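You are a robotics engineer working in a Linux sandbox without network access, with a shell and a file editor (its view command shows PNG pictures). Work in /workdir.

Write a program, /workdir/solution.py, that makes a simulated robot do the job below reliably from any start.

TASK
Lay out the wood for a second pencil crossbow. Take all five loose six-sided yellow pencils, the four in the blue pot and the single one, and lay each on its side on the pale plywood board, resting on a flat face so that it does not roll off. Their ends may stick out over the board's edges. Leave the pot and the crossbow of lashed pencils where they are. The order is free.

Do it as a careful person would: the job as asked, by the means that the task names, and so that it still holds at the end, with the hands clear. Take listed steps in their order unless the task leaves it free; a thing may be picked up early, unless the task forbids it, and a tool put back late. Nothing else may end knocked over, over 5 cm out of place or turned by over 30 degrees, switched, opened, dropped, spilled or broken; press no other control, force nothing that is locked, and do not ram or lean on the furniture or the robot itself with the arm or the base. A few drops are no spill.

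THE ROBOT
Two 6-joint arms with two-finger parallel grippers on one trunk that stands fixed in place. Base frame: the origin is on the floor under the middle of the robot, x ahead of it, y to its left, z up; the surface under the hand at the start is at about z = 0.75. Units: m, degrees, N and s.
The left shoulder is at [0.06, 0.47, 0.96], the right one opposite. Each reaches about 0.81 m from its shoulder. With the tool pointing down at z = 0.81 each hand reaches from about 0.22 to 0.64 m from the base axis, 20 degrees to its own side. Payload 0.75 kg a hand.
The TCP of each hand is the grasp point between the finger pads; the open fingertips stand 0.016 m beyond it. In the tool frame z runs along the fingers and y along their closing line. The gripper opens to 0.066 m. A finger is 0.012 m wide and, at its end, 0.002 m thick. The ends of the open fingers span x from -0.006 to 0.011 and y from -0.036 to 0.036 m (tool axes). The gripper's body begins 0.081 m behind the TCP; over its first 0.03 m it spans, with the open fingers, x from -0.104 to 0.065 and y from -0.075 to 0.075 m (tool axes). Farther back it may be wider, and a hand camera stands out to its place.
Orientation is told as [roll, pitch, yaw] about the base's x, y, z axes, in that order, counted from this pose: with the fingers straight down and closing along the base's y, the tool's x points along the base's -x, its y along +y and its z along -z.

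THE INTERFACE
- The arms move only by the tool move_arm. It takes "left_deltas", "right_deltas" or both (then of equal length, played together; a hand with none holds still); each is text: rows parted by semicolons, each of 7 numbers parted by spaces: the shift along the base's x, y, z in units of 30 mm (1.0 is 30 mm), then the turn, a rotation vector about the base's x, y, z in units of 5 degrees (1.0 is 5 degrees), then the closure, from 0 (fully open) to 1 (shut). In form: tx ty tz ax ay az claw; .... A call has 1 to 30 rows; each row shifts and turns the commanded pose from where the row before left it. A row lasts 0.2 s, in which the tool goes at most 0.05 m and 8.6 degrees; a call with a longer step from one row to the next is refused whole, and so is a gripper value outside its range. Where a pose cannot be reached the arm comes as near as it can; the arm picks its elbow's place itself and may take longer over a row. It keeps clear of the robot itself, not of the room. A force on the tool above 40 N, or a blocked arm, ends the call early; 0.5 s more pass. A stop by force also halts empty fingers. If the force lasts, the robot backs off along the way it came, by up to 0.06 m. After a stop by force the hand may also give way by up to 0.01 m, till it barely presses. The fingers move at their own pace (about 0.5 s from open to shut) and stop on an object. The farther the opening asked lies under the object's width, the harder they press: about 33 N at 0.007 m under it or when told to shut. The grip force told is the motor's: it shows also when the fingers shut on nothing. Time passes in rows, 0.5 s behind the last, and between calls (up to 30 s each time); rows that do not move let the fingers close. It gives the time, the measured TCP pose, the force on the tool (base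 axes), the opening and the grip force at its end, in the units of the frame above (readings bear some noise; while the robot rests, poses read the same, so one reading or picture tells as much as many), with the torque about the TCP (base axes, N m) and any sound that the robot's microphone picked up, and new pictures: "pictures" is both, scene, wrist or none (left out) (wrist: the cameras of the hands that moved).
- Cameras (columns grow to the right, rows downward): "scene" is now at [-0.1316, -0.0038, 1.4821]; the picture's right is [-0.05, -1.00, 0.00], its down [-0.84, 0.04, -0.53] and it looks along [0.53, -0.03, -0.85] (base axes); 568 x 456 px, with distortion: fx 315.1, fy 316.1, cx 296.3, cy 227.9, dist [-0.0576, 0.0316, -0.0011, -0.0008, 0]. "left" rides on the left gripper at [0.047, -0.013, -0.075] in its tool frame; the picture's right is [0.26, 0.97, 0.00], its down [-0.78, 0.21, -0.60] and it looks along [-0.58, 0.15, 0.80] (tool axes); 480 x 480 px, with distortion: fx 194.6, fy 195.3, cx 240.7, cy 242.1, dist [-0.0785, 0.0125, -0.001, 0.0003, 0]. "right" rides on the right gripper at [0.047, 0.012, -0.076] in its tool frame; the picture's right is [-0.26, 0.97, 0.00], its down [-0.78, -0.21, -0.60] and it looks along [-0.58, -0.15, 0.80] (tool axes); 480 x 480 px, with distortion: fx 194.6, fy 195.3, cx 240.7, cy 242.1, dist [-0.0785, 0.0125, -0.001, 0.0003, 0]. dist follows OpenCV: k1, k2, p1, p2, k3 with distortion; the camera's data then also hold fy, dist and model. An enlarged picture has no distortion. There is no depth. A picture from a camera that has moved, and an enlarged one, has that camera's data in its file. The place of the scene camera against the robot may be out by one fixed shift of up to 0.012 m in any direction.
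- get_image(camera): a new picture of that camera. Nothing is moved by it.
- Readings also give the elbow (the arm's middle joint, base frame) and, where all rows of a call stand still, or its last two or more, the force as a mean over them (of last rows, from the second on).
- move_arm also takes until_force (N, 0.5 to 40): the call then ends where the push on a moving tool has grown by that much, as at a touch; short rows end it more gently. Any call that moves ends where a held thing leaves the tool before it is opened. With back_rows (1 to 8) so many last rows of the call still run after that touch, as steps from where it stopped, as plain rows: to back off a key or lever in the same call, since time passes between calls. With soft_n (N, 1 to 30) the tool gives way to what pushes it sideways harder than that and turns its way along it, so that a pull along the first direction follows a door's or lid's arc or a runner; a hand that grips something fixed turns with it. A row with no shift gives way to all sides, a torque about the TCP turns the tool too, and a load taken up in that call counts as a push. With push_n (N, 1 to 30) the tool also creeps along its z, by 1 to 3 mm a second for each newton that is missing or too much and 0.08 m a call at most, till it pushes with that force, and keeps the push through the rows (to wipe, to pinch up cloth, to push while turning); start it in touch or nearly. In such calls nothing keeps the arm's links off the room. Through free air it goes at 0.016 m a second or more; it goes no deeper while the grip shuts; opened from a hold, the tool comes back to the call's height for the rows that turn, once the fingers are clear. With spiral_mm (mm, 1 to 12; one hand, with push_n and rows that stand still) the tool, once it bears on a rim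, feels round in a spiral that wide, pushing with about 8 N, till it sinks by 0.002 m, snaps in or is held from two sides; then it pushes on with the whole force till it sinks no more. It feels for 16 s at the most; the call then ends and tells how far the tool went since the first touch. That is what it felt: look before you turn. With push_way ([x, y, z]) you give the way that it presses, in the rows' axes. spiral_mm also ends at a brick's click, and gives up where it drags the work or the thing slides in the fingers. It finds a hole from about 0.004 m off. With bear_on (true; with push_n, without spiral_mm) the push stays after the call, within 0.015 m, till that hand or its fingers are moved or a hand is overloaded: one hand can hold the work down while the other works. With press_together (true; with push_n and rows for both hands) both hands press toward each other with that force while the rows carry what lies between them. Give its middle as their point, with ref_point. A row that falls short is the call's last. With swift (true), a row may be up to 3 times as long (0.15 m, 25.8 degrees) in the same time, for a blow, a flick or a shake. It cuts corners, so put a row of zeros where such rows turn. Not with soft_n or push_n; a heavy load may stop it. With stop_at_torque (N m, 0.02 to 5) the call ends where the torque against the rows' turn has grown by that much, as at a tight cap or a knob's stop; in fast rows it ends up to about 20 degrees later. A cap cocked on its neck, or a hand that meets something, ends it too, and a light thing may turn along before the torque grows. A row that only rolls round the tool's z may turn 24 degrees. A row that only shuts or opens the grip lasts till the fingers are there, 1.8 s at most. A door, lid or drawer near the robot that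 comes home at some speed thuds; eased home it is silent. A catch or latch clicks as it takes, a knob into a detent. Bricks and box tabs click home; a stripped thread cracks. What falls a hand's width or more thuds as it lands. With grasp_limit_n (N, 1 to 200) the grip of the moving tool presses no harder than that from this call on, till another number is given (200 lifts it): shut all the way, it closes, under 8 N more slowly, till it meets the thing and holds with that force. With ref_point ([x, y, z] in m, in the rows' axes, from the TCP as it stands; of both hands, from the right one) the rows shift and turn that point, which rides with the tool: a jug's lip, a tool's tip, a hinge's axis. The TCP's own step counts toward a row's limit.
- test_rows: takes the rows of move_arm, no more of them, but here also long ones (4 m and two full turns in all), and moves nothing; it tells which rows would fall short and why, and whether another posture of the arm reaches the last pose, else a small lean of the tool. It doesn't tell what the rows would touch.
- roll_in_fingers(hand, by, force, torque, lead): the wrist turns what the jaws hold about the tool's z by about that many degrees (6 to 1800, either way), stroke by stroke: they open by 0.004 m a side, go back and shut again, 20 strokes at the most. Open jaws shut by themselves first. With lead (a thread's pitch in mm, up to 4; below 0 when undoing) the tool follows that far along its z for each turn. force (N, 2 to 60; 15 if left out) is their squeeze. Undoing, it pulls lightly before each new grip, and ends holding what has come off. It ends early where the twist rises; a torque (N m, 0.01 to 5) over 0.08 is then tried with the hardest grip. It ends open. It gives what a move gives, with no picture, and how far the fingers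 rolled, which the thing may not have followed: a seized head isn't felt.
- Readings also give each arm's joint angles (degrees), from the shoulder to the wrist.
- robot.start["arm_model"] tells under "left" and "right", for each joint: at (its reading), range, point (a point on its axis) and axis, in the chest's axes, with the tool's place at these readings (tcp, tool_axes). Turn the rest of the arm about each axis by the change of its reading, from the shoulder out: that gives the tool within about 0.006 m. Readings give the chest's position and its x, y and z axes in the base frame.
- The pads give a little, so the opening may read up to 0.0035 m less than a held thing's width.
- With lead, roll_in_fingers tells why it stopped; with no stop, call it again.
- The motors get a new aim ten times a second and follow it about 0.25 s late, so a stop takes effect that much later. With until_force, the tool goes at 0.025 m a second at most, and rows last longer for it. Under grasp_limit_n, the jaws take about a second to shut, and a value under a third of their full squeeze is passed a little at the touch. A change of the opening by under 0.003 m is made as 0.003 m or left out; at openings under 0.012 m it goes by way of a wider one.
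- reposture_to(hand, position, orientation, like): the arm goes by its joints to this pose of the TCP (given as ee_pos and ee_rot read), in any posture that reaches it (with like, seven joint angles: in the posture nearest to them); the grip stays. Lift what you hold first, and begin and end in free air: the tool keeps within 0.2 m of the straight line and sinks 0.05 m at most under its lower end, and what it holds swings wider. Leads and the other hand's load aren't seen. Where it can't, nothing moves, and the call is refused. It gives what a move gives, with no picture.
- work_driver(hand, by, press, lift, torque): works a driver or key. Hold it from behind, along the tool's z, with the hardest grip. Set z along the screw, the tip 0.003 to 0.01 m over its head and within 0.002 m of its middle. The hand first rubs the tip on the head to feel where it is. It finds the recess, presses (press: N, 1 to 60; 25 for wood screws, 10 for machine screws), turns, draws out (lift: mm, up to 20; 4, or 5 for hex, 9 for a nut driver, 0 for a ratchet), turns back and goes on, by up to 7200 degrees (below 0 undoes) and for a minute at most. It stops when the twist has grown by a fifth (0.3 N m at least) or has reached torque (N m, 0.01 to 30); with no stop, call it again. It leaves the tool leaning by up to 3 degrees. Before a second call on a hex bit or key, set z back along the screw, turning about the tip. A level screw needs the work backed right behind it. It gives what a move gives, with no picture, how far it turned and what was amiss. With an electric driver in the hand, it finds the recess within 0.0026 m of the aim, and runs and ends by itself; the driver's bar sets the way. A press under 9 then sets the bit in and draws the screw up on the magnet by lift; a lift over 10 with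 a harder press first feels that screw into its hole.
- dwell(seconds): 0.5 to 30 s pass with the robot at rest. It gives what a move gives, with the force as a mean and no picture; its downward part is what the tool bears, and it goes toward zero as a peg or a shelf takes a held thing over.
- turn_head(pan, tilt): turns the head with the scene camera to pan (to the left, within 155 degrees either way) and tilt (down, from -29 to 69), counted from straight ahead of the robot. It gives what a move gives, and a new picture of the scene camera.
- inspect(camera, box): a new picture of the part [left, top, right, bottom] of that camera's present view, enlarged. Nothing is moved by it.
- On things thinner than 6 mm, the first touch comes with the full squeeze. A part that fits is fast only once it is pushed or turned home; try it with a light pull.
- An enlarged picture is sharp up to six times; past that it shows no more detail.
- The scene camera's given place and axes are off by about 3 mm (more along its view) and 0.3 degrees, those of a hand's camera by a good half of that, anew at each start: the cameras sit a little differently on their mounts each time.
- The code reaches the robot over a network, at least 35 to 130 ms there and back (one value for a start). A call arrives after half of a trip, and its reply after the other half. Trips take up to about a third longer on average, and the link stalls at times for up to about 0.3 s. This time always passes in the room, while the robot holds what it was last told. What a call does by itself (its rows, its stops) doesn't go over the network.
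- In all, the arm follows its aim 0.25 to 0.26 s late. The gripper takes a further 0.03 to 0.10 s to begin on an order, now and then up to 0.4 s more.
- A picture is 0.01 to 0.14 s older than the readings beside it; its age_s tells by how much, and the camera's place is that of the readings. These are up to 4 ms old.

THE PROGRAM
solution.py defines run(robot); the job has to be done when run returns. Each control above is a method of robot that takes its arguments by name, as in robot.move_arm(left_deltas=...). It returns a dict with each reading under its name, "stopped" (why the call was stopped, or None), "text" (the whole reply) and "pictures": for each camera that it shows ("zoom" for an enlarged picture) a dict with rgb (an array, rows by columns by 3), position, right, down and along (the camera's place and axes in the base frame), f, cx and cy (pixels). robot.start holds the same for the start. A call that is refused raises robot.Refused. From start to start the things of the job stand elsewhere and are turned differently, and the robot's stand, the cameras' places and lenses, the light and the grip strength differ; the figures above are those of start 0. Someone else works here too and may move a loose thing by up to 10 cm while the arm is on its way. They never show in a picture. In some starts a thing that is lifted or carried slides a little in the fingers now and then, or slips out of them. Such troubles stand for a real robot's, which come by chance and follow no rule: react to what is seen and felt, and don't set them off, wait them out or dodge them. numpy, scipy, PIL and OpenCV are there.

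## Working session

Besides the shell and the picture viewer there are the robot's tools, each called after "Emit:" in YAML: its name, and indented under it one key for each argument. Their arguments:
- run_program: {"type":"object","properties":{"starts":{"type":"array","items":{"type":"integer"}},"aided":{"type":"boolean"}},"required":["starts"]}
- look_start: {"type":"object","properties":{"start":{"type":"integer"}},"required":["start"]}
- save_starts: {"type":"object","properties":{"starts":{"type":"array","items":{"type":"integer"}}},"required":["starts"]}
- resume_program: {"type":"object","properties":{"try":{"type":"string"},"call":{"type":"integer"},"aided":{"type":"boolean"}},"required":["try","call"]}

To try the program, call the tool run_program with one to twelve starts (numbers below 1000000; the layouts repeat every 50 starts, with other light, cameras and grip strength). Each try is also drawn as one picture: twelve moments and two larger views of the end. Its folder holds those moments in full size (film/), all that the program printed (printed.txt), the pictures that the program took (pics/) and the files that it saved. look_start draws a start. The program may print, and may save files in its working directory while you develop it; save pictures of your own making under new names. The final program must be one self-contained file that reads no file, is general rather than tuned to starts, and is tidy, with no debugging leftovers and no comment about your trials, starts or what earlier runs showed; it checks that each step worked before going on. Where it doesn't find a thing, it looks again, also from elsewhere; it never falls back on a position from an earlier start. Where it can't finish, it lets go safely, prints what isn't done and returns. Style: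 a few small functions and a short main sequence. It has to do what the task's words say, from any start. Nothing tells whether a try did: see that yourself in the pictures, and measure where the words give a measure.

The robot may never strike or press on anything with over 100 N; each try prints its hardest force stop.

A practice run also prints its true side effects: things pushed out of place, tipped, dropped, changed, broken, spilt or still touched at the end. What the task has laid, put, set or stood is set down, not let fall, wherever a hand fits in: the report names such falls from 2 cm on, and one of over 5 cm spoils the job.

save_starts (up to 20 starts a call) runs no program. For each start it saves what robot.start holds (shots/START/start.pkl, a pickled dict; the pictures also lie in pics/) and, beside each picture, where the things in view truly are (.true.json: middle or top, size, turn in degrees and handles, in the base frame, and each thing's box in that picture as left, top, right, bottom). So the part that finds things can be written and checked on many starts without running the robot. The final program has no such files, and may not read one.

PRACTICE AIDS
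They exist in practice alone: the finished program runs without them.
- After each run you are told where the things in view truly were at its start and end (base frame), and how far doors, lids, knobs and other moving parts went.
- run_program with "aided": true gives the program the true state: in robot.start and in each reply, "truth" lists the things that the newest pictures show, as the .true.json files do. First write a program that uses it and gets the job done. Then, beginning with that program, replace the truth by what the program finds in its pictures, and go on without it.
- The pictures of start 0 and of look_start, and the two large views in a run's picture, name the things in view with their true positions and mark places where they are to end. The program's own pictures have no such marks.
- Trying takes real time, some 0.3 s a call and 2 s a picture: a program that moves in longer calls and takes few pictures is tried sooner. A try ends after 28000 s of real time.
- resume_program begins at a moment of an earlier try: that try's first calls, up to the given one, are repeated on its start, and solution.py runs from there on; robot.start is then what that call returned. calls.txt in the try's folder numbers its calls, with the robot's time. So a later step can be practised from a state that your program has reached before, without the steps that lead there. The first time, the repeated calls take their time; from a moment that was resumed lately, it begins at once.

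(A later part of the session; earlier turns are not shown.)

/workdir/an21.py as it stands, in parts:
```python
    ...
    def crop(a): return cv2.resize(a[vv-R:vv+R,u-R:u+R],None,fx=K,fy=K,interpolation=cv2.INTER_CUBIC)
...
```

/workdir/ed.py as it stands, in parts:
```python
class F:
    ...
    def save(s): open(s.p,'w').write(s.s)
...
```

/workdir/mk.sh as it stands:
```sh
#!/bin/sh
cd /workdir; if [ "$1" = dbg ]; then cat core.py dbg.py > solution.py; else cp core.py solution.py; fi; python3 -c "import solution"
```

View /tmp/a.jpg

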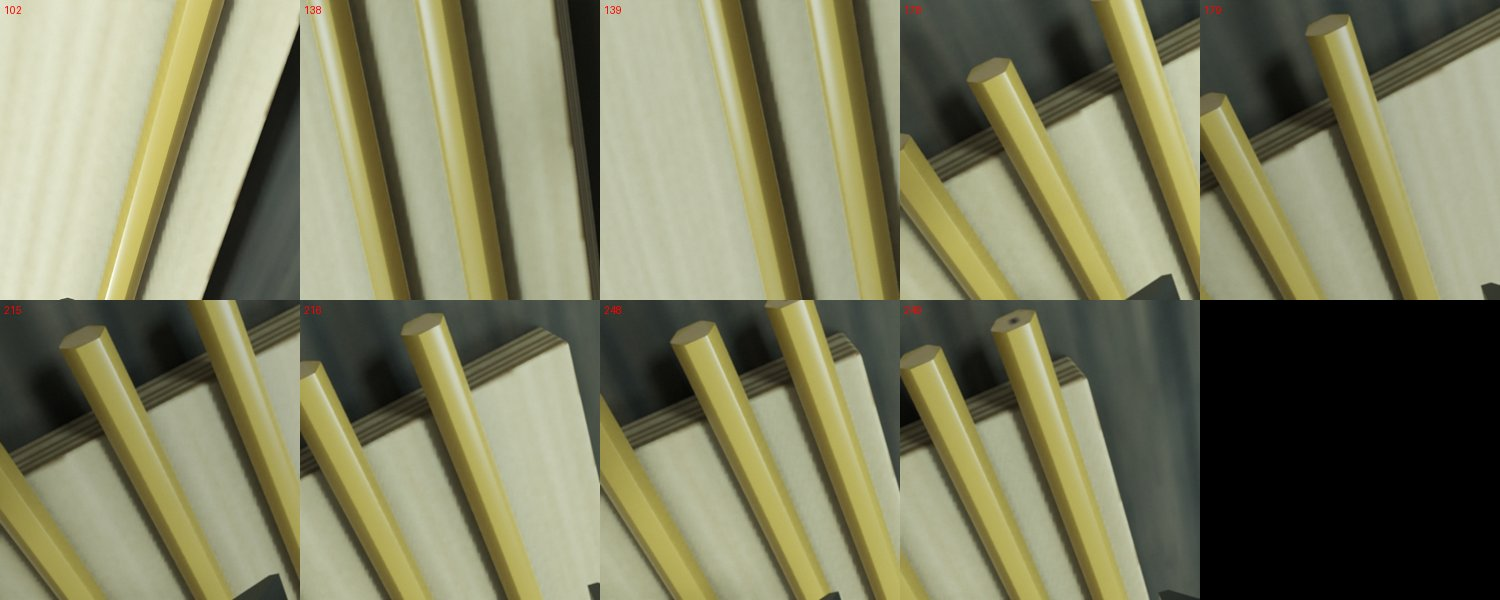

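```bash
cd /workdir && cat > zm.py <<'EOF'
"""after-release close-ups: python3 zm.py RUNDIR... -> /tmp/a.jpg (one row a run: last picture of each laying)"""
import glob,json,os,sys,numpy as np
from PIL import Image, ImageDraw
W=260; im=Image.new('RGB',(W*5,W*(len(sys.argv)-1)))
for r,d in enumerate(sys.argv[1:]):
    Z=[f for f in sorted(glob.glob(f'{d}/pics/*_zoom.png')) if json.load(open(f[:-4]+'.json'))['position'][2]<0.95]
    n=lambda f:int(os.path.basename(f)[:3]); N={n(f) for f in Z}
    for i,f in enumerate([f for f in Z if n(f)+1 not in N][-5:]):
        t=Image.open(f).convert('RGB').resize((W,W)); ImageDraw.Draw(t).text((4,4),f'{d[-12:]} {n(f)}',fill='red'); im.paste(t,(i*W,r*W))
im.save('/tmp/a.jpg',quality=85)
EOF
python3 zm.py runs/020_start64042 runs/020_start88847
```

```text
(no output)
```

View /tmp/a.jpg

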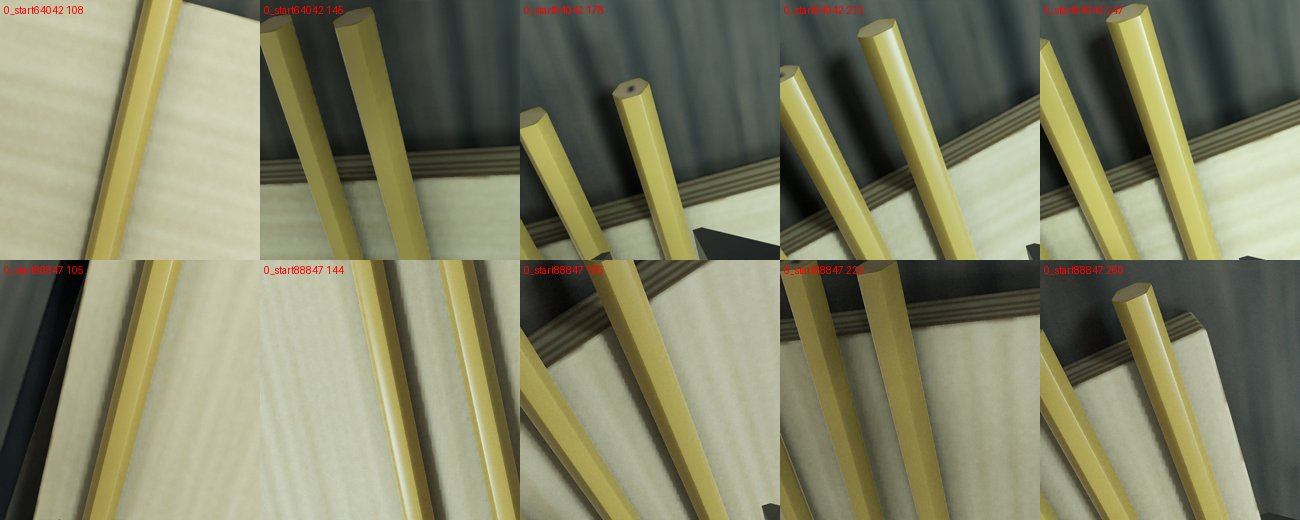

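```bash
cd /workdir && ./mk.sh && cmp core.py solution.py; ls runs | sed 's/.*start//' | sort -un | tr '\n' ' '
```

```text
0 1 2 3 4 5 6 7 8 9 10 11 12 13 20 29 38 96 102 126 153 185 204 257 302 310 366 401 416 505 517 558 562 582 611 663 678 868 891 919 1021 1064 1128 2015 2634 3393 4130 4424 4748 7139 8821 12045 43036 52022 61287 64042 77031 88847 98025 250040 310027 500544 730023 731999 900033 
```

Emit:
run_program:
  starts: [731999,611203,48817,902226,377731,150408,83312,720645,264020,519934,999041,435528]

```text
start 731999: the program ran to its end; ended at 526 s after 225 calls; force stops 0; side effects: none; picture: runs/027_start731999/film.png
truly, at the start (base frame, m): yellow pencil middle [0.329, -0.277, 0.84], turned -90.0 degrees; plywood board middle [0.396, -0.027, 0.756], turned 81.0 degrees; yellow pencil middle [0.347, -0.242, 0.84], turned -90.0 degrees; yellow pencil middle [0.311, -0.223, 0.84], turned -90.0 degrees; yellow pencil middle [0.293, -0.258, 0.84], turned -90.0 degrees; yellow pencil middle [0.34, 0.2, 0.754], turned -90.0 degrees; rubber band middle [0.508, 0.059, 0.751]; pencil pot middle [0.32, -0.25, 0.8], turned -90.0 degrees; knotted rubber band middle [0.524, -0.344, 0.751]; knotted rubber band middle [0.517, -0.405, 0.751]; rubber band middle [0.682, 0.05, 0.751]; spare plastic dart middle [0.518, 0.283, 0.756], turned -88.0 degrees; spare plastic dart middle [0.533, 0.283, 0.756], turned -89.0 degrees; spare plastic dart middle [0.548, 0.274, 0.756], turned -90.0 degrees; red dart tray middle [0.54, 0.28, 0.758], turned -90.0 degrees; white plastic dart middle [0.613, -0.37, 0.751], turned -90.0 degrees
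truly, at the end (base frame, m): yellow pencil middle [0.415, -0.03, 0.765], turned -9.0 degrees; plywood board middle [0.398, -0.026, 0.756], turned 82.0 degrees; yellow pencil middle [0.395, -0.026, 0.765], turned -9.0 degrees; yellow pencil middle [0.359, -0.021, 0.765], turned -8.0 degrees; yellow pencil middle [0.377, -0.024, 0.765], turned -9.0 degrees; yellow pencil middle [0.435, -0.034, 0.766], turned -8.0 degrees; pencil pot middle [0.32, -0.25, 0.8], turned -90.0 degrees; knotted rubber band middle [0.517, -0.405, 0.751]; spare plastic dart middle [0.518, 0.283, 0.756], turned -88.0 degrees; spare plastic dart middle [0.533, 0.283, 0.756], turned -89.0 degrees; red dart tray middle [0.54, 0.28, 0.758], turned -90.0 degrees; pencil crossbow middle [0.318, -0.815, 0.76], turned -90.0 degrees; spare plastic dart middle [0.548, 0.274, 0.756], turned -90.0 degrees; spare plastic dart middle [0.562, 0.281, 0.756], turned -91.0 degrees; white plastic dart middle [0.613, -0.37, 0.751], turned -90.0 degrees; clothes peg lever middle [0.564, -0.678, 0.759], turned to -0.0 degrees (shut 0.0, open 19.0)
truly, parts that move: red target paddle turns from 0 (shut) to 92 (open) degrees: -0 at the start, -0 to -0 on the way, -0 at the end; blue target paddle turns from 0 (shut) to 92 (open) degrees: -0 at the start, -0 to -0 on the way, -0 at the end; clothes peg lever turns from 0 (shut) to 19 (open) degrees: -0 at the start, -0 to -0 on the way, -0 at the end; lamp head turns from -50 (shut) to 25 (open) degrees: 0 at the start, 0 to 0 on the way, 0 at the end; clothes peg lever turns from 0 (shut) to 19 (open) degrees: -0 at the start, -0 to -0 on the way, -0 at the end; clothes peg lever turns from 0 (shut) to 19 (open) degrees: -0 at the start, -0 to -0 on the way, -0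 at the end; clothes peg lever turns from 0 (shut) to 19 (open) degrees: -0 at the start, -0 to -0 on the way, -0 at the end
All five pencils lie on the board.

start 611203: the program ran to its end; ended at 554 s after 218 calls; force stops 0; side effects: none; picture: runs/027_start611203/film.png
truly, at the start (base frame, m): yellow pencil middle [0.278, -0.227, 0.84], turned -90.0 degrees; plywood board middle [0.343, -0.012, 0.756], turned -59.0 degrees; yellow pencil middle [0.297, -0.192, 0.84], turned -90.0 degrees; yellow pencil middle [0.261, -0.173, 0.84], turned -90.0 degrees; yellow pencil middle [0.243, -0.208, 0.84], turned -90.0 degrees; yellow pencil middle [0.29, 0.25, 0.754], turned -90.0 degrees; rubber band middle [0.459, 0.109, 0.751]; knotted rubber band middle [0.467, -0.355, 0.751]; knotted rubber band middle [0.474, -0.294, 0.751]; white plastic dart middle [0.563, -0.32, 0.751], turned -90.0 degrees; pencil pot middle [0.27, -0.2, 0.8], turned -90.0 degrees; pen barrel middle [0.599, -0.318, 0.754], turned 93.0 degrees; lamp head middle [0.678, -0.306, 1.219], turned to 0.0 degrees (shut -50.0, open 25.0); spare plastic dart middle [0.468, 0.333, 0.756], turned -88.0 degrees; spare plastic dart middle [0.498, 0.324, 0.756], turned -90.0 degrees; spare plastic dart middle [0.483, 0.333, 0.756], turned -89.0 degrees
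truly, at the end (base frame, m): yellow pencil middle [0.359, -0.004, 0.765], turned 31.0 degrees; plywood board middle [0.343, -0.012, 0.756], turned -59.0 degrees; yellow pencil middle [0.343, -0.013, 0.765], turned 31.0 degrees; yellow pencil middle [0.311, -0.031, 0.765], turned 32.0 degrees; yellow pencil middle [0.326, -0.023, 0.765], turned -148.0 degrees; yellow pencil middle [0.373, 0.007, 0.766], turned -149.0 degrees; knotted rubber band middle [0.467, -0.355, 0.751]; spare plastic dart middle [0.468, 0.333, 0.756], turned -88.0 degrees; spare plastic dart middle [0.483, 0.333, 0.756], turned -89.0 degrees; pencil pot middle [0.27, -0.2, 0.8], turned -90.0 degrees; red dart tray middle [0.49, 0.33, 0.758], turned -90.0 degrees; spare plastic dart middle [0.498, 0.324, 0.756], turned -90.0 degrees; spare plastic dart middle [0.512, 0.331, 0.756], turned -91.0 degrees; pencil crossbow middle [0.268, -0.765, 0.76], turned -90.0 degrees; clothes peg lever middle [0.514, -0.628, 0.759], turned to -0.0 degrees (shut 0.0, open 19.0); red target paddle middle [0.609, 0.374, 0.807], turned to -0.0 degrees (shut 0.0, open 92.0)
truly, parts that move: lamp head turns from -50 (shut) to 25 (open) degrees: 0 at the start, 0 to 0 on the way, 0 at the end; clothes peg lever turns from 0 (shut) to 19 (open) degrees: -0 at the start, -0 to -0 on the way, -0 at the end; red target paddle turns from 0 (shut) to 92 (open) degrees: -0 at the start, -0 to -0 on the way, -0 at the end; blue target paddle turns from 0 (shut) to 92 (open) degrees: -0 at the start, -0 to -0 on the way, -0 at the end; clothes peg lever turns from 0 (shut) to 19 (open) degrees: -0 at the start, -0 to -0 on the way, -0 at the end; clothes peg lever turns from 0 (shut) to 19 (open) degrees: -0 at the start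, -0 to -0 on the way, -0 at the end; green target paddle turns from 0 (shut) to 92 (open) degrees: -0 at the start, -0 to -0 on the way, -0 at the end
All five pencils lie on the board.

start 48817: the program ran to its end; ended at 586 s after 228 calls; force stops 0; side effects: none; picture: runs/027_start48817/film.png
truly, at the start (base frame, m): yellow pencil middle [0.378, -0.227, 0.84], turned -90.0 degrees; plywood board middle [0.393, 0.002, 0.756], turned -165.0 degrees; yellow pencil middle [0.397, -0.192, 0.84], turned -90.0 degrees; yellow pencil middle [0.361, -0.173, 0.84], turned -90.0 degrees; yellow pencil middle [0.343, -0.208, 0.84], turned -90.0 degrees; yellow pencil middle [0.39, 0.25, 0.754], turned -90.0 degrees; pencil pot middle [0.37, -0.2, 0.8], turned -90.0 degrees; knotted rubber band middle [0.567, -0.355, 0.751]; knotted rubber band middle [0.574, -0.294, 0.751]; rubber band middle [0.559, 0.109, 0.751]; white plastic dart middle [0.663, -0.32, 0.751], turned -90.0 degrees; pen barrel middle [0.699, -0.318, 0.754], turned 93.0 degrees; spare plastic dart middle [0.568, 0.333, 0.756], turned -88.0 degrees; spare plastic dart middle [0.583, 0.333, 0.756], turned -89.0 degrees; spare plastic dart middle [0.598, 0.324, 0.756], turned -90.0 degrees; red dart tray middle [0.59, 0.33, 0.758], turned -90.0 degrees
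truly, at the end (base frame, m): yellow pencil middle [0.388, 0.018, 0.765], turned 109.0 degrees; plywood board middle [0.394, 0.0, 0.756], turned -163.0 degrees; yellow pencil middle [0.393, -0.002, 0.765], turned 107.0 degrees; yellow pencil middle [0.404, -0.036, 0.765], turned -74.0 degrees; yellow pencil middle [0.396, -0.018, 0.766], turned 106.0 degrees; yellow pencil middle [0.383, 0.035, 0.766], turned 107.0 degrees; pencil pot middle [0.371, -0.201, 0.8], turned -88.0 degrees; pencil crossbow middle [0.368, -0.765, 0.76], turned -90.0 degrees; knotted rubber band middle [0.567, -0.355, 0.751]; spare plastic dart middle [0.568, 0.333, 0.756], turned -88.0 degrees; spare plastic dart middle [0.583, 0.333, 0.756], turned -89.0 degrees; red dart tray middle [0.59, 0.33, 0.758], turned -90.0 degrees; knotted rubber band middle [0.574, -0.294, 0.751]; spare plastic dart middle [0.598, 0.324, 0.756], turned -90.0 degrees
truly, parts that move: red target paddle turns from 0 (shut) to 92 (open) degrees: -0 at the start, -0 to -0 on the way, -0 at the end; lamp head turns from -50 (shut) to 25 (open) degrees: 0 at the start, 0 to 0 on the way, 0 at the end; clothes peg lever turns from 0 (shut) to 19 (open) degrees: -0 at the start, -0 to -0 on the way, -0 at the end; clothes peg lever turns from 0 (shut) to 19 (open) degrees: -0 at the start, -0 to -0 on the way, -0 at the end; clothes peg lever turns from 0 (shut) to 19 (open) degrees: -0 at the start, -0 to -0 on the way, -0 at the end; blue target paddle turns from 0 (shut) to 92 (open) degrees: -0 at the start, -0 to -0 on the way, -0 at the end
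All five pencils lie on the board.

start 902226: the program ran to its end; ended at 569 s after 223 calls; force stops 0; side effects: none; picture: runs/027_start902226/film.png
truly, at the start (base frame, m): yellow pencil middle [0.378, -0.227, 0.84], turned -90.0 degrees; plywood board middle [0.413, 0.028, 0.756], turned 130.0 degrees; yellow pencil middle [0.397, -0.192, 0.84], turned -90.0 degrees; yellow pencil middle [0.361, -0.173, 0.84], turned -90.0 degrees; yellow pencil middle [0.343, -0.208, 0.84], turned -90.0 degrees; yellow pencil middle [0.39, 0.25, 0.754], turned -90.0 degrees; pencil pot middle [0.37, -0.2, 0.8], turned -90.0 degrees; rubber band middle [0.559, 0.109, 0.751]; knotted rubber band middle [0.574, -0.294, 0.751]; spare plastic dart middle [0.568, 0.333, 0.756], turned -88.0 degrees; knotted rubber band middle [0.567, -0.355, 0.751]; spare plastic dart middle [0.583, 0.333, 0.756], turned -89.0 degrees; red dart tray middle [0.59, 0.33, 0.758], turned -90.0 degrees; spare plastic dart middle [0.598, 0.324, 0.756], turned -90.0 degrees; spare plastic dart middle [0.612, 0.331, 0.756], turned -91.0 degrees
truly, at the end (base frame, m): yellow pencil middle [0.402, 0.044, 0.765], turned -51.0 degrees; plywood board middle [0.413, 0.029, 0.756], turned 130.0 degrees; yellow pencil middle [0.426, 0.016, 0.765], turned -51.0 degrees; yellow pencil middle [0.436, 0.0, 0.765], turned -50.0 degrees; yellow pencil middle [0.413, 0.03, 0.765], turned -50.0 degrees; yellow pencil middle [0.388, 0.056, 0.766], turned -51.0 degrees; pencil pot middle [0.37, -0.2, 0.8], turned -90.0 degrees; pencil crossbow middle [0.368, -0.765, 0.76], turned -90.0 degrees; knotted rubber band middle [0.567, -0.355, 0.751]; spare plastic dart middle [0.568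, 0.333, 0.756], turned -88.0 degrees; spare plastic dart middle [0.583, 0.333, 0.756], turned -89.0 degrees; red dart tray middle [0.59, 0.33, 0.758], turned -90.0 degrees; spare plastic dart middle [0.598, 0.324, 0.756], turned -90.0 degrees; spare plastic dart middle [0.612, 0.331, 0.756], turned -91.0 degrees
truly, parts that move: red target paddle turns from 0 (shut) to 92 (open) degrees: -0 at the start, -0 to -0 on the way, -0 at the end; lamp head turns from -50 (shut) to 25 (open) degrees: 0 at the start, 0 to 0 on the way, 0 at the end; clothes peg lever turns from 0 (shut) to 19 (open) degrees: -0 at the start, -0 to -0 on the way, -0 at the end; clothes peg lever turns from 0 (shut) to 19 (open) degrees: -0 at the start, -0 to -0 on the way, -0 at the end; clothes peg lever turns from 0 (shut) to 19 (open) degrees: -0 at the start, -0 to -0 on the way, -0 at the end; blue target paddle turns from 0 (shut) to 92 (open) degrees: -0 at the start, -0 to -0 on the way, -0 at the end
All five pencils lie on the board.

start 377731: the program ran to its end; ended at 548 s after 225 calls; force stops 0; side effects: none; picture: runs/027_start377731/film.png
truly, at the start (base frame, m): yellow pencil middle [0.329, -0.277, 0.84], turned -90.0 degrees; plywood board middle [0.373, -0.08, 0.756], turned -72.0 degrees; yellow pencil middle [0.347, -0.242, 0.84], turned -90.0 degrees; yellow pencil middle [0.311, -0.223, 0.84], turned -90.0 degrees; yellow pencil middle [0.293, -0.258, 0.84], turned -90.0 degrees; yellow pencil middle [0.34, 0.2, 0.754], turned -90.0 degrees; rubber band middle [0.508, 0.059, 0.751]; pencil pot middle [0.32, -0.25, 0.8], turned -90.0 degrees; knotted rubber band middle [0.517, -0.405, 0.751]; knotted rubber band middle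 [0.524, -0.344, 0.751]; spare plastic dart middle [0.518, 0.283, 0.756], turned -88.0 degrees; spare plastic dart middle [0.533, 0.283, 0.756], turned -89.0 degrees; spare plastic dart middle [0.548, 0.274, 0.756], turned -90.0 degrees; red dart tray middle [0.54, 0.28, 0.758], turned -90.0 degrees; rubber band middle [0.682, 0.05, 0.751]; white plastic dart middle [0.613, -0.37, 0.751], turned -90.0 degrees
truly, at the end (base frame, m): yellow pencil middle [0.392, -0.073, 0.765], turned 18.0 degrees; plywood board middle [0.374, -0.079, 0.756], turned -71.0 degrees; yellow pencil middle [0.372, -0.08, 0.765], turned 18.0 degrees; yellow pencil middle [0.336, -0.091, 0.765], turned 19.0 degrees; yellow pencil middle [0.354, -0.086, 0.765], turned 18.0 degrees; yellow pencil middle [0.41, -0.068, 0.766], turned 18.0 degrees; pencil pot middle [0.319, -0.25, 0.8], turned -90.0 degrees; knotted rubber band middle [0.517, -0.405, 0.751]; knotted rubber band middle [0.524, -0.344, 0.751]; spare plastic dart middle [0.518, 0.283, 0.756], turned -88.0 degrees; spare plastic dart middle [0.533, 0.283, 0.756], turned -89.0 degrees; red dart tray middle [0.54, 0.28, 0.758], turned -90.0 degrees; pencil crossbow middle [0.318, -0.815, 0.76], turned -90.0 degrees; spare plastic dart middle [0.548, 0.274, 0.756], turned -90.0 degrees; spare plastic dart middle [0.562, 0.281, 0.756], turned -91.0 degrees; white plastic dart middle [0.613, -0.37, 0.751], turned -90.0 degrees
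truly, parts that move: red target paddle turns from 0 (shut) to 92 (open) degrees: -0 at the start, -0 to -0 on the way, -0 at the end; lamp head turns from -50 (shut) to 25 (open) degrees: 0 at the start, 0 to 0 on the way, 0 at the end; clothes peg lever turns from 0 (shut) to 19 (open) degrees: -0 at the start, -0 to -0 on the way, -0 at the end; clothes peg lever turns from 0 (shut) to 19 (open) degrees: -0 at the start, -0 to -0 on the way, -0 at the end; clothes peg lever turns from 0 (shut) to 19 (open) degrees: -0 at the start, -0 to -0 on the way, -0 at the end; blue target paddle turns from 0 (shut) to 92 (open) degrees: -0 at the start, -0 to -0 on the way, -0 at the end
All five pencils lie on the board.

start 150408: the program ran to its end; ended at 654 s after 234 calls; force stops 0; side effects: none; picture: runs/027_start150408/film.png
truly, at the start (base frame, m): yellow pencil middle [0.328, -0.177, 0.84], turned -90.0 degrees; plywood board middle [0.301, -0.006, 0.756], turned 11.0 degrees; yellow pencil middle [0.347, -0.142, 0.84], turned -90.0 degrees; yellow pencil middle [0.311, -0.123, 0.84], turned -90.0 degrees; yellow pencil middle [0.293, -0.158, 0.84], turned -90.0 degrees; yellow pencil middle [0.34, 0.3, 0.754], turned -90.0 degrees; pencil pot middle [0.32, -0.15, 0.8], turned -90.0 degrees; rubber band middle [0.509, 0.159, 0.751]; knotted rubber band middle [0.524, -0.244, 0.751]; knotted rubber band middle [0.517, -0.305, 0.751]; white plastic dart middle [0.613, -0.27, 0.751], turned -90.0 degrees; lamp head middle [0.728, -0.256, 1.219], turned to 0.0 degrees (shut -50.0, open 25.0); pen barrel middle [0.649, -0.268, 0.754], turned 93.0 degrees; rubber band middle [0.682, 0.15, 0.751]; spare plastic dart middle [0.518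, 0.383, 0.756], turned -88.0 degrees; spare plastic dart middle [0.533, 0.383, 0.756], turned -89.0 degrees
truly, at the end (base frame, m): yellow pencil middle [0.301, -0.007, 0.765], turned -79.0 degrees; plywood board middle [0.301, -0.007, 0.756], turned 12.0 degrees; yellow pencil middle [0.295, 0.015, 0.765], turned 103.0 degrees; yellow pencil middle [0.304, -0.026, 0.765], turned -79.0 degrees; yellow pencil middle [0.309, -0.045, 0.765], turned 102.0 degrees; yellow pencil middle [0.291, 0.028, 0.766], turned -79.0 degrees; pencil crossbow middle [0.318, -0.715, 0.76], turned -90.0 degrees; spare plastic dart middle [0.518, 0.383, 0.756], turned -88.0 degrees; spare plastic dart middle [0.533, 0.383, 0.756], turned -89.0 degrees; red dart tray middle [0.54, 0.38, 0.758], turned -90.0 degrees; spare plastic dart middle [0.548, 0.374, 0.756], turned -90.0 degrees; spare plastic dart middle [0.562, 0.381, 0.756], turned -91.0 degrees; clothes peg lever middle [0.564, -0.578, 0.759], turned to -0.0 degrees (shut 0.0, open 19.0); clothes peg middle [0.572, -0.575, 0.759], turned -90.0 degrees; pencil pot middle [0.319, -0.15, 0.8], turned -90.0 degrees; clothes peg trigger middle [0.319, -0.779, 0.771], turned to -0.0 degrees (shut 0.0, open 19.0)
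truly, parts that move: lamp head turns from -50 (shut) to 25 (open) degrees: 0 at the start, 0 to 0 on the way, 0 at the end; red target paddle turns from 0 (shut) to 92 (open) degrees: -0 at the start, -0 to -0 on the way, -0 at the end; clothes peg lever turns from 0 (shut) to 19 (open) degrees: -0 at the start, -0 to -0 on the way, -0 at the end; clothes peg lever turns from 0 (shut) to 19 (open) degrees: -0 at the start, -0 to -0 on the way, -0 at the end; clothes peg trigger turns from 0 (shut) to 19 (open) degrees: -0 at the start, -0 to -0 on the way, -0 at the end; clothes peg lever turns from 0 (shut) to 19 (open) degrees: -0 at the start, -0 to -0 on the way, -0 at the end; blue target paddle turns from 0 (shut) to 92 (open) degrees: -0 at the start, -0 to -0 on the way, -0 at the end
All five pencils lie on the board.

start 83312: the program ran to its end; ended at 651 s after 267 calls; force stops 0; side effects: none; picture: runs/027_start83312/film.png
truly, at the start (base frame, m): yellow pencil middle [0.278, -0.177, 0.84], turned -90.0 degrees; plywood board middle [0.341, 0.106, 0.756], turned -74.0 degrees; yellow pencil middle [0.297, -0.142, 0.84], turned -90.0 degrees; yellow pencil middle [0.261, -0.123, 0.84], turned -90.0 degrees; yellow pencil middle [0.243, -0.158, 0.84], turned -90.0 degrees; yellow pencil middle [0.29, 0.3, 0.754], turned -90.0 degrees; rubber band middle [0.459, 0.159, 0.751]; pencil pot middle [0.27, -0.15, 0.8], turned -90.0 degrees; knotted rubber band middle [0.474, -0.244, 0.751]; spare plastic dart middle [0.468, 0.383, 0.756], turned -88.0 degrees; knotted rubber band middle [0.467, -0.305, 0.751]; spare plastic dart middle [0.498, 0.374, 0.756], turned -90.0 degrees; spare plastic dart middle [0.483, 0.383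, 0.756], turned -89.0 degrees; red dart tray middle [0.49, 0.38, 0.758], turned -90.0 degrees; spare plastic dart middle [0.512, 0.381, 0.756], turned -91.0 degrees; lamp head middle [0.678, -0.256, 1.219], turned to 0.0 degrees (shut -50.0, open 25.0)
truly, at the end (base frame, m): yellow pencil middle [0.363, 0.109, 0.765], turned 16.0 degrees; plywood board middle [0.345, 0.106, 0.756], turned -74.0 degrees; yellow pencil middle [0.325, 0.101, 0.765], turned -164.0 degrees; yellow pencil middle [0.308, 0.096, 0.765], turned 16.0 degrees; yellow pencil middle [0.344, 0.105, 0.765], turned 16.0 degrees; yellow pencil middle [0.379, 0.118, 0.766], turned -164.0 degrees; spare plastic dart middle [0.468, 0.383, 0.756], turned -88.0 degrees; spare plastic dart middle [0.483, 0.383, 0.756], turned -89.0 degrees; red dart tray middle [0.49, 0.38, 0.758], turned -90.0 degrees; pencil crossbow middle [0.268, -0.715, 0.76], turned -90.0 degrees; spare plastic dart middle [0.498, 0.374, 0.756], turned -90.0 degrees; spare plastic dart middle [0.512, 0.381, 0.756], turned -91.0 degrees; clothes peg lever middle [0.514, -0.578, 0.759], turned to -0.0 degrees (shut 0.0, open 19.0); knotted rubber band middle [0.467, -0.305, 0.751]; clothes peg middle [0.522, -0.575, 0.759], turned -90.0 degrees; red target paddle middle [0.609, 0.424, 0.807], turned to -0.0 degrees (shut 0.0, open 92.0)
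truly, parts that move: lamp head turns from -50 (shut) to 25 (open) degrees: 0 at the start, 0 to 0 on the way, 0 at the end; clothes peg lever turns from 0 (shut) to 19 (open) degrees: -0 at the start, -0 to -0 on the way, -0 at the end; red target paddle turns from 0 (shut) to 92 (open) degrees: -0 at the start, -0 to -0 on the way, -0 at the end; blue target paddle turns from 0 (shut) to 92 (open) degrees: -0 at the start, -0 to -0 on the way, -0 at the end; clothes peg lever turns from 0 (shut) to 19 (open) degrees: -0 at the start, -0 to -0 on the way, -0 at the end; clothes peg lever turns from 0 (shut) to 19 (open) degrees: -0 at the start, -0 to -0 on the way, -0 at the end
a pencil has come to rest on an edge
All five pencils lie on the board.

start 720645: the program ran to its end; ended at 572 s after 219 calls; force stops 0; side effects: none; picture: runs/027_start720645/film.png
truly, at the start (base frame, m): yellow pencil middle [0.379, -0.177, 0.84], turned -90.0 degrees; plywood board middle [0.315, 0.107, 0.756], turned -35.0 degrees; yellow pencil middle [0.397, -0.142, 0.84], turned -90.0 degrees; yellow pencil middle [0.361, -0.123, 0.84], turned -90.0 degrees; yellow pencil middle [0.343, -0.158, 0.84], turned -90.0 degrees; yellow pencil middle [0.39, 0.3, 0.754], turned -90.0 degrees; pencil pot middle [0.37, -0.15, 0.8], turned -90.0 degrees; rubber band middle [0.558, 0.159, 0.751]; spare plastic dart middle [0.568, 0.383, 0.756], turned -88.0 degrees
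truly, at the end (base frame, m): yellow pencil middle [0.32, 0.108, 0.765], turned -37.0 degrees; plywood board middle [0.321, 0.106, 0.756], turned -34.0 degrees; yellow pencil middle [0.335, 0.099, 0.765], turned -37.0 degrees; yellow pencil middle [0.352, 0.087, 0.765], turned -34.0 degrees; yellow pencil middle [0.304, 0.118, 0.765], turned -35.0 degrees; yellow pencil middle [0.288, 0.129, 0.766], turned 146.0 degrees; pencil crossbow middle [0.368, -0.715, 0.76], turned -90.0 degrees; spare plastic dart middle [0.568, 0.383, 0.756], turned -88.0 degrees; pencil pot middle [0.371, -0.15, 0.8], turned -89.0 degrees; spare plastic dart middle [0.583, 0.383, 0.756], turned -89.0 degrees; red dart tray middle [0.59, 0.38, 0.758], turned -90.0 degrees; clothes peg trigger middle [0.369, -0.779, 0.771], turned to -0.0 degrees (shut 0.0, open 19.0); spare plastic dart middle [0.598, 0.374, 0.756], turned -90.0 degrees; clothes peg lever middle [0.614, -0.578, 0.759], turned to -0.0 degrees (shut 0.0, open 19.0); spare plastic dart middle [0.612, 0.381, 0.756], turned -91.0 degrees; clothes peg middle [0.622, -0.575, 0.759], turned -90.0 degrees
truly, parts that move: clothes peg lever turns from 0 (shut) to 19 (open) degrees: -0 at the start, -0 to -0 on the way, -0 at the end; clothes peg trigger turns from 0 (shut) to 19 (open) degrees: -0 at the start, -0 to -0 on the way, -0 at the end; red target paddle turns from 0 (shut) to 92 (open) degrees: -0 at the start, -0 to -0 on the way, -0 at the end; lamp head turns from -50 (shut) to 25 (open) degrees: 0 at the start, 0 to 0 on the way, 0 at the end; blue target paddle turns from 0 (shut) to 92 (open) degrees: -0 at the start, -0 to -0 on the way, -0 at the end
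All five pencils lie on the board.

start 264020: the program ran to its end; ended at 593 s after 226 calls; force stops 0; side effects: none; picture: runs/027_start264020/film.png
truly, at the start (base frame, m): yellow pencil middle [0.379, -0.227, 0.84], turned -90.0 degrees; plywood board middle [0.283, -0.015, 0.756], turned 42.0 degrees; yellow pencil middle [0.397, -0.192, 0.84], turned -90.0 degrees; yellow pencil middle [0.361, -0.173, 0.84], turned -90.0 degrees; yellow pencil middle [0.343, -0.208, 0.84], turned -90.0 degrees; yellow pencil middle [0.39, 0.25, 0.754], turned -90.0 degrees; pencil pot middle [0.37, -0.2, 0.8], turned -90.0 degrees; knotted rubber band middle [0.567, -0.355, 0.751]; knotted rubber band middle [0.574, -0.294, 0.751]; rubber band middle [0.558, 0.109, 0.751]; white plastic dart middle [0.663, -0.32, 0.751], turned -90.0 degrees; pen barrel middle [0.699, -0.318, 0.754], turned 93.0 degrees; spare plastic dart middle [0.568, 0.333, 0.756], turned -88.0 degrees; spare plastic dart middle [0.583, 0.333, 0.756], turned -89.0 degrees; spare plastic dart middle [0.598, 0.324, 0.756], turned -90.0 degrees; red dart tray middle [0.59, 0.33, 0.758], turned -90.0 degrees
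truly, at the end (base frame, m): yellow pencil middle [0.272, 0.001, 0.765], turned -47.0 degrees; plywood board middle [0.283, -0.015, 0.756], turned 42.0 degrees; yellow pencil middle [0.284, -0.013, 0.765], turned -49.0 degrees; yellow pencil middle [0.309, -0.041, 0.765], turned 131.0 degrees; yellow pencil middle [0.296, -0.027, 0.765], turned -49.0 degrees; yellow pencil middle [0.255, 0.01, 0.766], turned -48.0 degrees; pencil pot middle [0.37, -0.2, 0.8], turned -89.0 degrees; pencil crossbow middle [0.368, -0.765, 0.76], turned -90.0 degrees; knotted rubber band middle [0.567, -0.355, 0.751]; spare plastic dart middle [0.568, 0.333, 0.756], turned -88.0 degrees; spare plastic dart middle [0.583, 0.333, 0.756], turned -89.0 degrees; red dart tray middle [0.59, 0.33, 0.758], turned -90.0 degrees; spare plastic dart middle [0.598, 0.324, 0.756], turned -90.0 degrees
truly, parts that move: clothes peg lever turns from 0 (shut) to 19 (open) degrees: -0 at the start, -0 to -0 on the way, -0 at the end; red target paddle turns from 0 (shut) to 92 (open) degrees: -0 at the start, -0 to -0 on the way, -0 at the end; lamp head turns from -50 (shut) to 25 (open) degrees: 0 at the start, 0 to 0 on the way, 0 at the end; blue target paddle turns from 0 (shut) to 92 (open) degrees: -0 at the start, -0 to -0 on the way, -0 at the end
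All five pencils lie on the board.

start 519934: the program ran to its end; ended at 556 s after 221 calls; force stops 0; side effects: none; picture: runs/027_start519934/film.png
truly, at the start (base frame, m): yellow pencil middle [0.328, -0.227, 0.84], turned -90.0 degrees; plywood board middle [0.363, 0.1, 0.756], turned 167.0 degrees; yellow pencil middle [0.347, -0.192, 0.84], turned -90.0 degrees; yellow pencil middle [0.311, -0.173, 0.84], turned -90.0 degrees; yellow pencil middle [0.293, -0.208, 0.84], turned -90.0 degrees; yellow pencil middle [0.34, 0.25, 0.754], turned -90.0 degrees; pencil pot middle [0.32, -0.2, 0.8], turned -90.0 degrees; knotted rubber band middle [0.524, -0.294, 0.751]; knotted rubber band middle [0.517, -0.355, 0.751]; white plastic dart middle [0.613, -0.32, 0.751], turned -90.0 degrees; pen barrel middle [0.649, -0.318, 0.754], turned 93.0 degrees; rubber band middle [0.705, -0.158, 0.751]; rubber band middle [0.509, 0.109, 0.751]; rubber band middle [0.72, -0.158, 0.752]; lamp head middle [0.728, -0.306, 1.219], turned to 0.0 degrees (shut -50.0, open 25.0); rubber band middle [0.73, -0.14, 0.751]
truly, at the end (base frame, m): yellow pencil middle [0.383, 0.097, 0.765], turned 170.0 degrees; plywood board middle [0.367, 0.102, 0.756], turned 167.0 degrees; yellow pencil middle [0.361, 0.099, 0.765], turned -14.0 degrees; yellow pencil middle [0.323, 0.11, 0.765], turned -13.0 degrees; yellow pencil middle [0.342, 0.106, 0.765], turned -13.0 degrees; yellow pencil middle [0.404, 0.089, 0.766], turned -13.0 degrees; pencil pot middle [0.319, -0.2, 0.8], turned -90.0 degrees; knotted rubber band middle [0.517, -0.355, 0.751]; pencil crossbow middle [0.318, -0.765, 0.76], turned -90.0 degrees; spare plastic dart middle [0.518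, 0.333, 0.756], turned -88.0 degrees; spare plastic dart middle [0.533, 0.333, 0.756], turned -89.0 degrees; red dart tray middle [0.54, 0.33, 0.758], turned -90.0 degrees; spare plastic dart middle [0.548, 0.324, 0.756], turned -90.0 degrees; spare plastic dart middle [0.562, 0.331, 0.756], turned -91.0 degrees; clothes peg lever middle [0.564, -0.628, 0.759], turned to -0.0 degrees (shut 0.0, open 19.0); clothes peg middle [0.572, -0.625, 0.759], turned -90.0 degrees
truly, parts that move: lamp head turns from -50 (shut) to 25 (open) degrees: 0 at the start, 0 to 0 on the way, 0 at the end; clothes peg lever turns from 0 (shut) to 19 (open) degrees: -0 at the start, -0 to -0 on the way, -0 at the end; red target paddle turns from 0 (shut) to 92 (open) degrees: -0 at the start, -0 to -0 on the way, -0 at the end; blue target paddle turns from 0 (shut) to 92 (open) degrees: -0 at the start, -0 to -0 on the way, -0 at the end; clothes peg lever turns from 0 (shut) to 19 (open) degrees: -0 at the start, -0 to -0 on the way, -0 at the end; clothes peg lever turns from 0 (shut) to 19 (open) degrees: -0 at the start, -0 to -0 on the way, -0 at the end
All five pencils lie on the board.

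start 999041: the program ran to its end; ended at 566 s after 227 calls; force stops 0; side effects: none; picture: runs/027_start999041/film.png
truly, at the start (base frame, m): yellow pencil middle [0.328, -0.227, 0.84], turned -90.0 degrees; plywood board middle [0.325, 0.077, 0.756], turned 41.0 degrees; yellow pencil middle [0.347, -0.192, 0.84], turned -90.0 degrees; yellow pencil middle [0.311, -0.173, 0.84], turned -90.0 degrees; yellow pencil middle [0.293, -0.208, 0.84], turned -90.0 degrees; yellow pencil middle [0.34, 0.25, 0.754], turned -90.0 degrees; pencil pot middle [0.32, -0.2, 0.8], turned -90.0 degrees; rubber band middle [0.509, 0.109, 0.751]; knotted rubber band middle [0.524, -0.294, 0.751]; knotted rubber band middle [0.517, -0.355, 0.751]; spare plastic dart middle [0.518, 0.333, 0.756], turned -88.0 degrees; spare plastic dart middle [0.533, 0.333, 0.756], turned -89.0 degrees; spare plastic dart middle [0.548, 0.324, 0.756], turned -90.0 degrees; red dart tray middle [0.54, 0.33, 0.758], turned -90.0 degrees; spare plastic dart middle [0.562, 0.331, 0.756], turned -91.0 degrees; white plastic dart middle [0.613, -0.32, 0.751], turned -90.0 degrees
truly, at the end (base frame, m): yellow pencil middle [0.314, 0.094, 0.765], turned -51.0 degrees; plywood board middle [0.327, 0.077, 0.756], turned 41.0 degrees; yellow pencil middle [0.326, 0.078, 0.765], turned -49.0 degrees; yellow pencil middle [0.352, 0.046, 0.765], turned -49.0 degrees; yellow pencil middle [0.339, 0.065, 0.765], turned -49.0 degrees; yellow pencil middle [0.303, 0.108, 0.766], turned 130.0 degrees; pencil pot middle [0.32, -0.2, 0.8], turned -89.0 degrees; knotted rubber band middle [0.517, -0.355, 0.751]; pencil crossbow middle [0.318, -0.765, 0.76], turned -90.0 degrees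; spare plastic dart middle [0.518, 0.333, 0.756], turned -88.0 degrees; spare plastic dart middle [0.533, 0.333, 0.756], turned -89.0 degrees; red dart tray middle [0.54, 0.33, 0.758], turned -90.0 degrees; spare plastic dart middle [0.548, 0.324, 0.756], turned -90.0 degrees; spare plastic dart middle [0.562, 0.331, 0.756], turned -91.0 degrees; clothes peg lever middle [0.564, -0.628, 0.759], turned to -0.0 degrees (shut 0.0, open 19.0); clothes peg middle [0.572, -0.625, 0.759], turned -90.0 degrees
truly, parts that move: red target paddle turns from 0 (shut) to 92 (open) degrees: -0 at the start, -0 to -0 on the way, -0 at the end; lamp head turns from -50 (shut) to 25 (open) degrees: 0 at the start, 0 to 0 on the way, 0 at the end; clothes peg lever turns from 0 (shut) to 19 (open) degrees: -0 at the start, -0 to -0 on the way, -0 at the end; blue target paddle turns from 0 (shut) to 92 (open) degrees: -0 at the start, -0 to -0 on the way, -0 at the end
All five pencils lie on the board.

start 435528: the program ran to its end; ended at 537 s after 223 calls; force stops 0; side effects: none; picture: runs/027_start435528/film.png
truly, at the start (base frame, m): yellow pencil middle [0.278, -0.277, 0.84], turned -90.0 degrees; plywood board middle [0.249, -0.02, 0.756], turned 88.0 degrees; yellow pencil middle [0.297, -0.242, 0.84], turned -90.0 degrees; yellow pencil middle [0.261, -0.223, 0.84], turned -90.0 degrees; yellow pencil middle [0.243, -0.258, 0.84], turned -90.0 degrees; yellow pencil middle [0.29, 0.2, 0.754], turned -90.0 degrees; rubber band middle [0.458, 0.059, 0.751]; pencil pot middle [0.27, -0.25, 0.8], turned -90.0 degrees; lamp head middle [0.678, -0.356, 1.219], turned to 0.0 degrees (shut -50.0, open 25.0); knotted rubber band middle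 [0.474, -0.344, 0.751]; knotted rubber band middle [0.467, -0.405, 0.751]; white plastic dart middle [0.563, -0.37, 0.751], turned -90.0 degrees; rubber band middle [0.632, 0.05, 0.751]; pen barrel middle [0.599, -0.368, 0.754], turned 93.0 degrees; spare plastic dart middle [0.468, 0.283, 0.756], turned -88.0 degrees; spare plastic dart middle [0.498, 0.274, 0.756], turned -90.0 degrees
truly, at the end (base frame, m): yellow pencil middle [0.266, -0.003, 0.765], turned -90.0 degrees; plywood board middle [0.249, -0.02, 0.756], turned 88.0 degrees; yellow pencil middle [0.266, -0.024, 0.765], turned -92.0 degrees; yellow pencil middle [0.268, -0.064, 0.765], turned 89.0 degrees; yellow pencil middle [0.265, -0.043, 0.765], turned -91.0 degrees; yellow pencil middle [0.266, 0.015, 0.766], turned 88.0 degrees; pencil pot middle [0.268, -0.251, 0.8], turned -90.0 degrees; knotted rubber band middle [0.467, -0.405, 0.751]; knotted rubber band middle [0.474, -0.344, 0.751]; spare plastic dart middle [0.468, 0.283, 0.756], turned -88.0 degrees; spare plastic dart middle [0.483, 0.283, 0.756], turned -89.0 degrees; red dart tray middle [0.49, 0.28, 0.758], turned -90.0 degrees; spare plastic dart middle [0.498, 0.274, 0.756], turned -90.0 degrees; white plastic dart middle [0.563, -0.37, 0.751], turned -90.0 degrees; spare plastic dart middle [0.512, 0.281, 0.756], turned -91.0 degrees; lamp head middle [0.678, -0.356, 1.219], turned to 0.0 degrees (shut -50.0, open 25.0)
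truly, parts that move: lamp head turns from -50 (shut) to 25 (open) degrees: 0 at the start, 0 to 0 on the way, 0 at the end; red target paddle turns from 0 (shut) to 92 (open) degrees: -0 at the start, -0 to -0 on the way, -0 at the end; clothes peg lever turns from 0 (shut) to 19 (open) degrees: -0 at the start, -0 to -0 on the way, -0 at the end; blue target paddle turns from 0 (shut) to 92 (open) degrees: -0 at the start, -0 to -0 on the way, -0 at the end
All five pencils lie on the board.
```

```bash
cd /workdir; cmp solution.py runs/027_start83312/solution.py && echo same; grep -nE "truth|open\(|pickle|import os|sleep|TODO|debug" solution.py; python3 -m pyflakes solution.py 2>&1 | head; awk 'length>120' solution.py | wc -l; python3 - <<'EOF'
import glob,json,os,numpy as np
from PIL import Image, ImageDraw
D=sorted(glob.glob('runs/027_start*')); W,H=330,280; im=Image.new('RGB',(W*4,H*3))
for i,d in enumerate(D):
    f=[f for f in sorted(glob.glob(f'{d}/pics/*_zoom.png')) if json.load(open(f[:-4]+'.json'))['position'][2]>1.3][-1]
    t=Image.open(f).convert('RGB'); w,h=t.size; t=t.crop((w//2-140,h//2-140,w//2+140,h//2+98)).resize((W,H)); ImageDraw.Draw(t).text((4,4),d[14:],fill='red'); im.paste(t,(i%4*W,i//4*H))
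im.save('/tmp/b.jpg',quality=82)
EOF
python3 zm.py runs/027_start48817 runs/027_start83312 runs/027_start720645
```

```text
same
python3.13: No module named pyflakes
0
```

View /tmp/b.jpg

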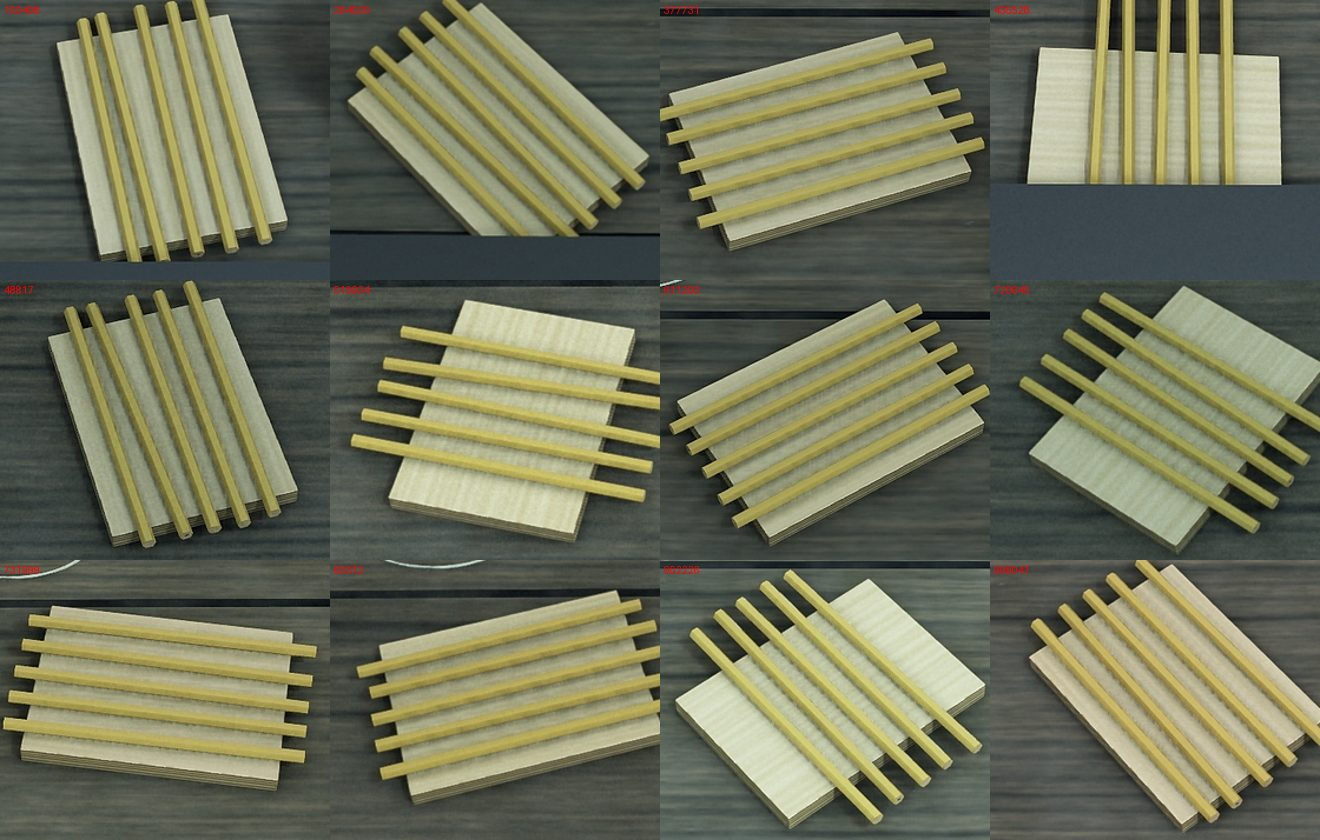

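View /tmp/a.jpg

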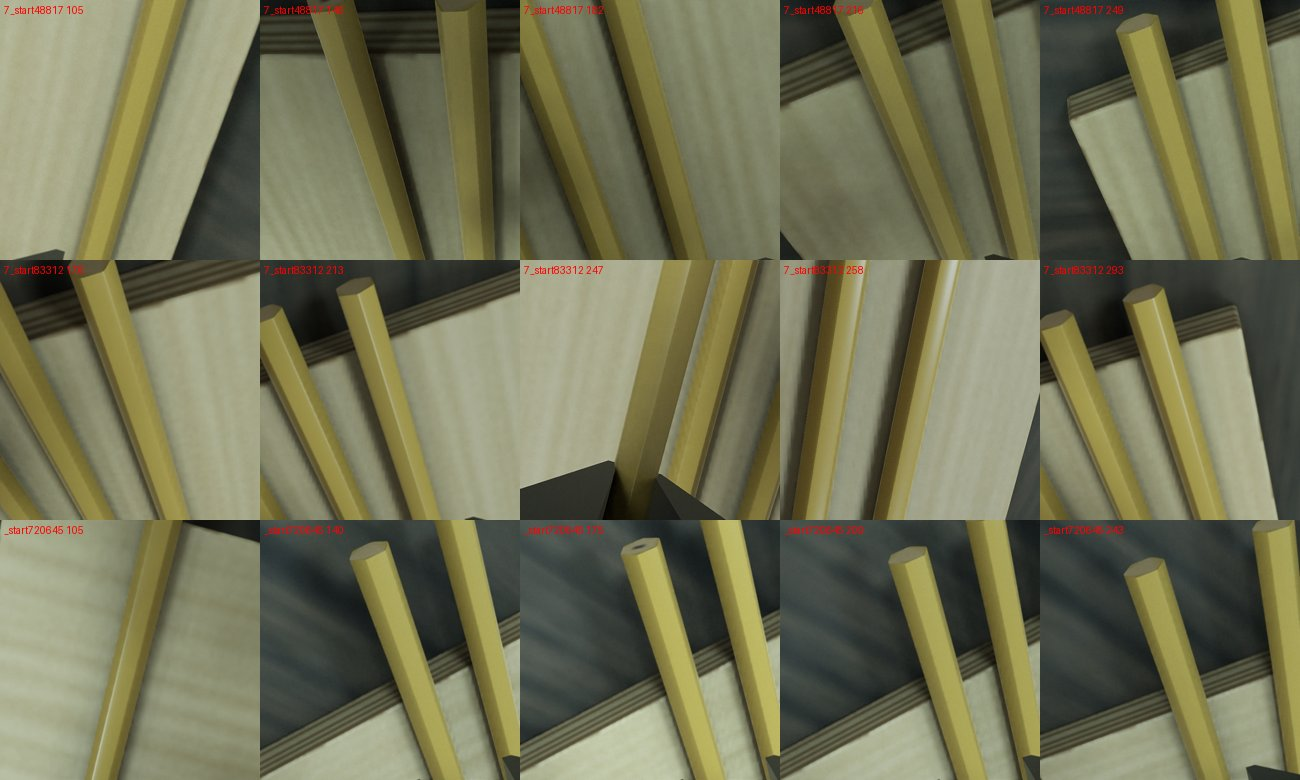

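```bash
cd /workdir && python3 - <<'EOF'
import glob,json
from PIL import Image
d='runs/027_start48817/pics/'
im=Image.new('RGB',(1380,460))
for i,n in enumerate((248,249)): im.paste(Image.open(f'{d}{n}_zoom.png').convert('RGB').resize((460,460)),(i*460,0))
f=[f for f in sorted(glob.glob(d+'*_zoom.png')) if json.load(open(f[:-4]+'.json'))['position'][2]>1.3][-1]
t=Image.open(f).convert('RGB'); w,h=t.size
im.paste(t.crop((w//2-25,h//2-25,w//2+105,h//2+105)).resize((460,460),Image.LANCZOS),(920,0)); im.save('/tmp/a.jpg',quality=85)
EOF
cmp core.py solution.py && python3 -c "import solution"
```

```text
(no output)
```

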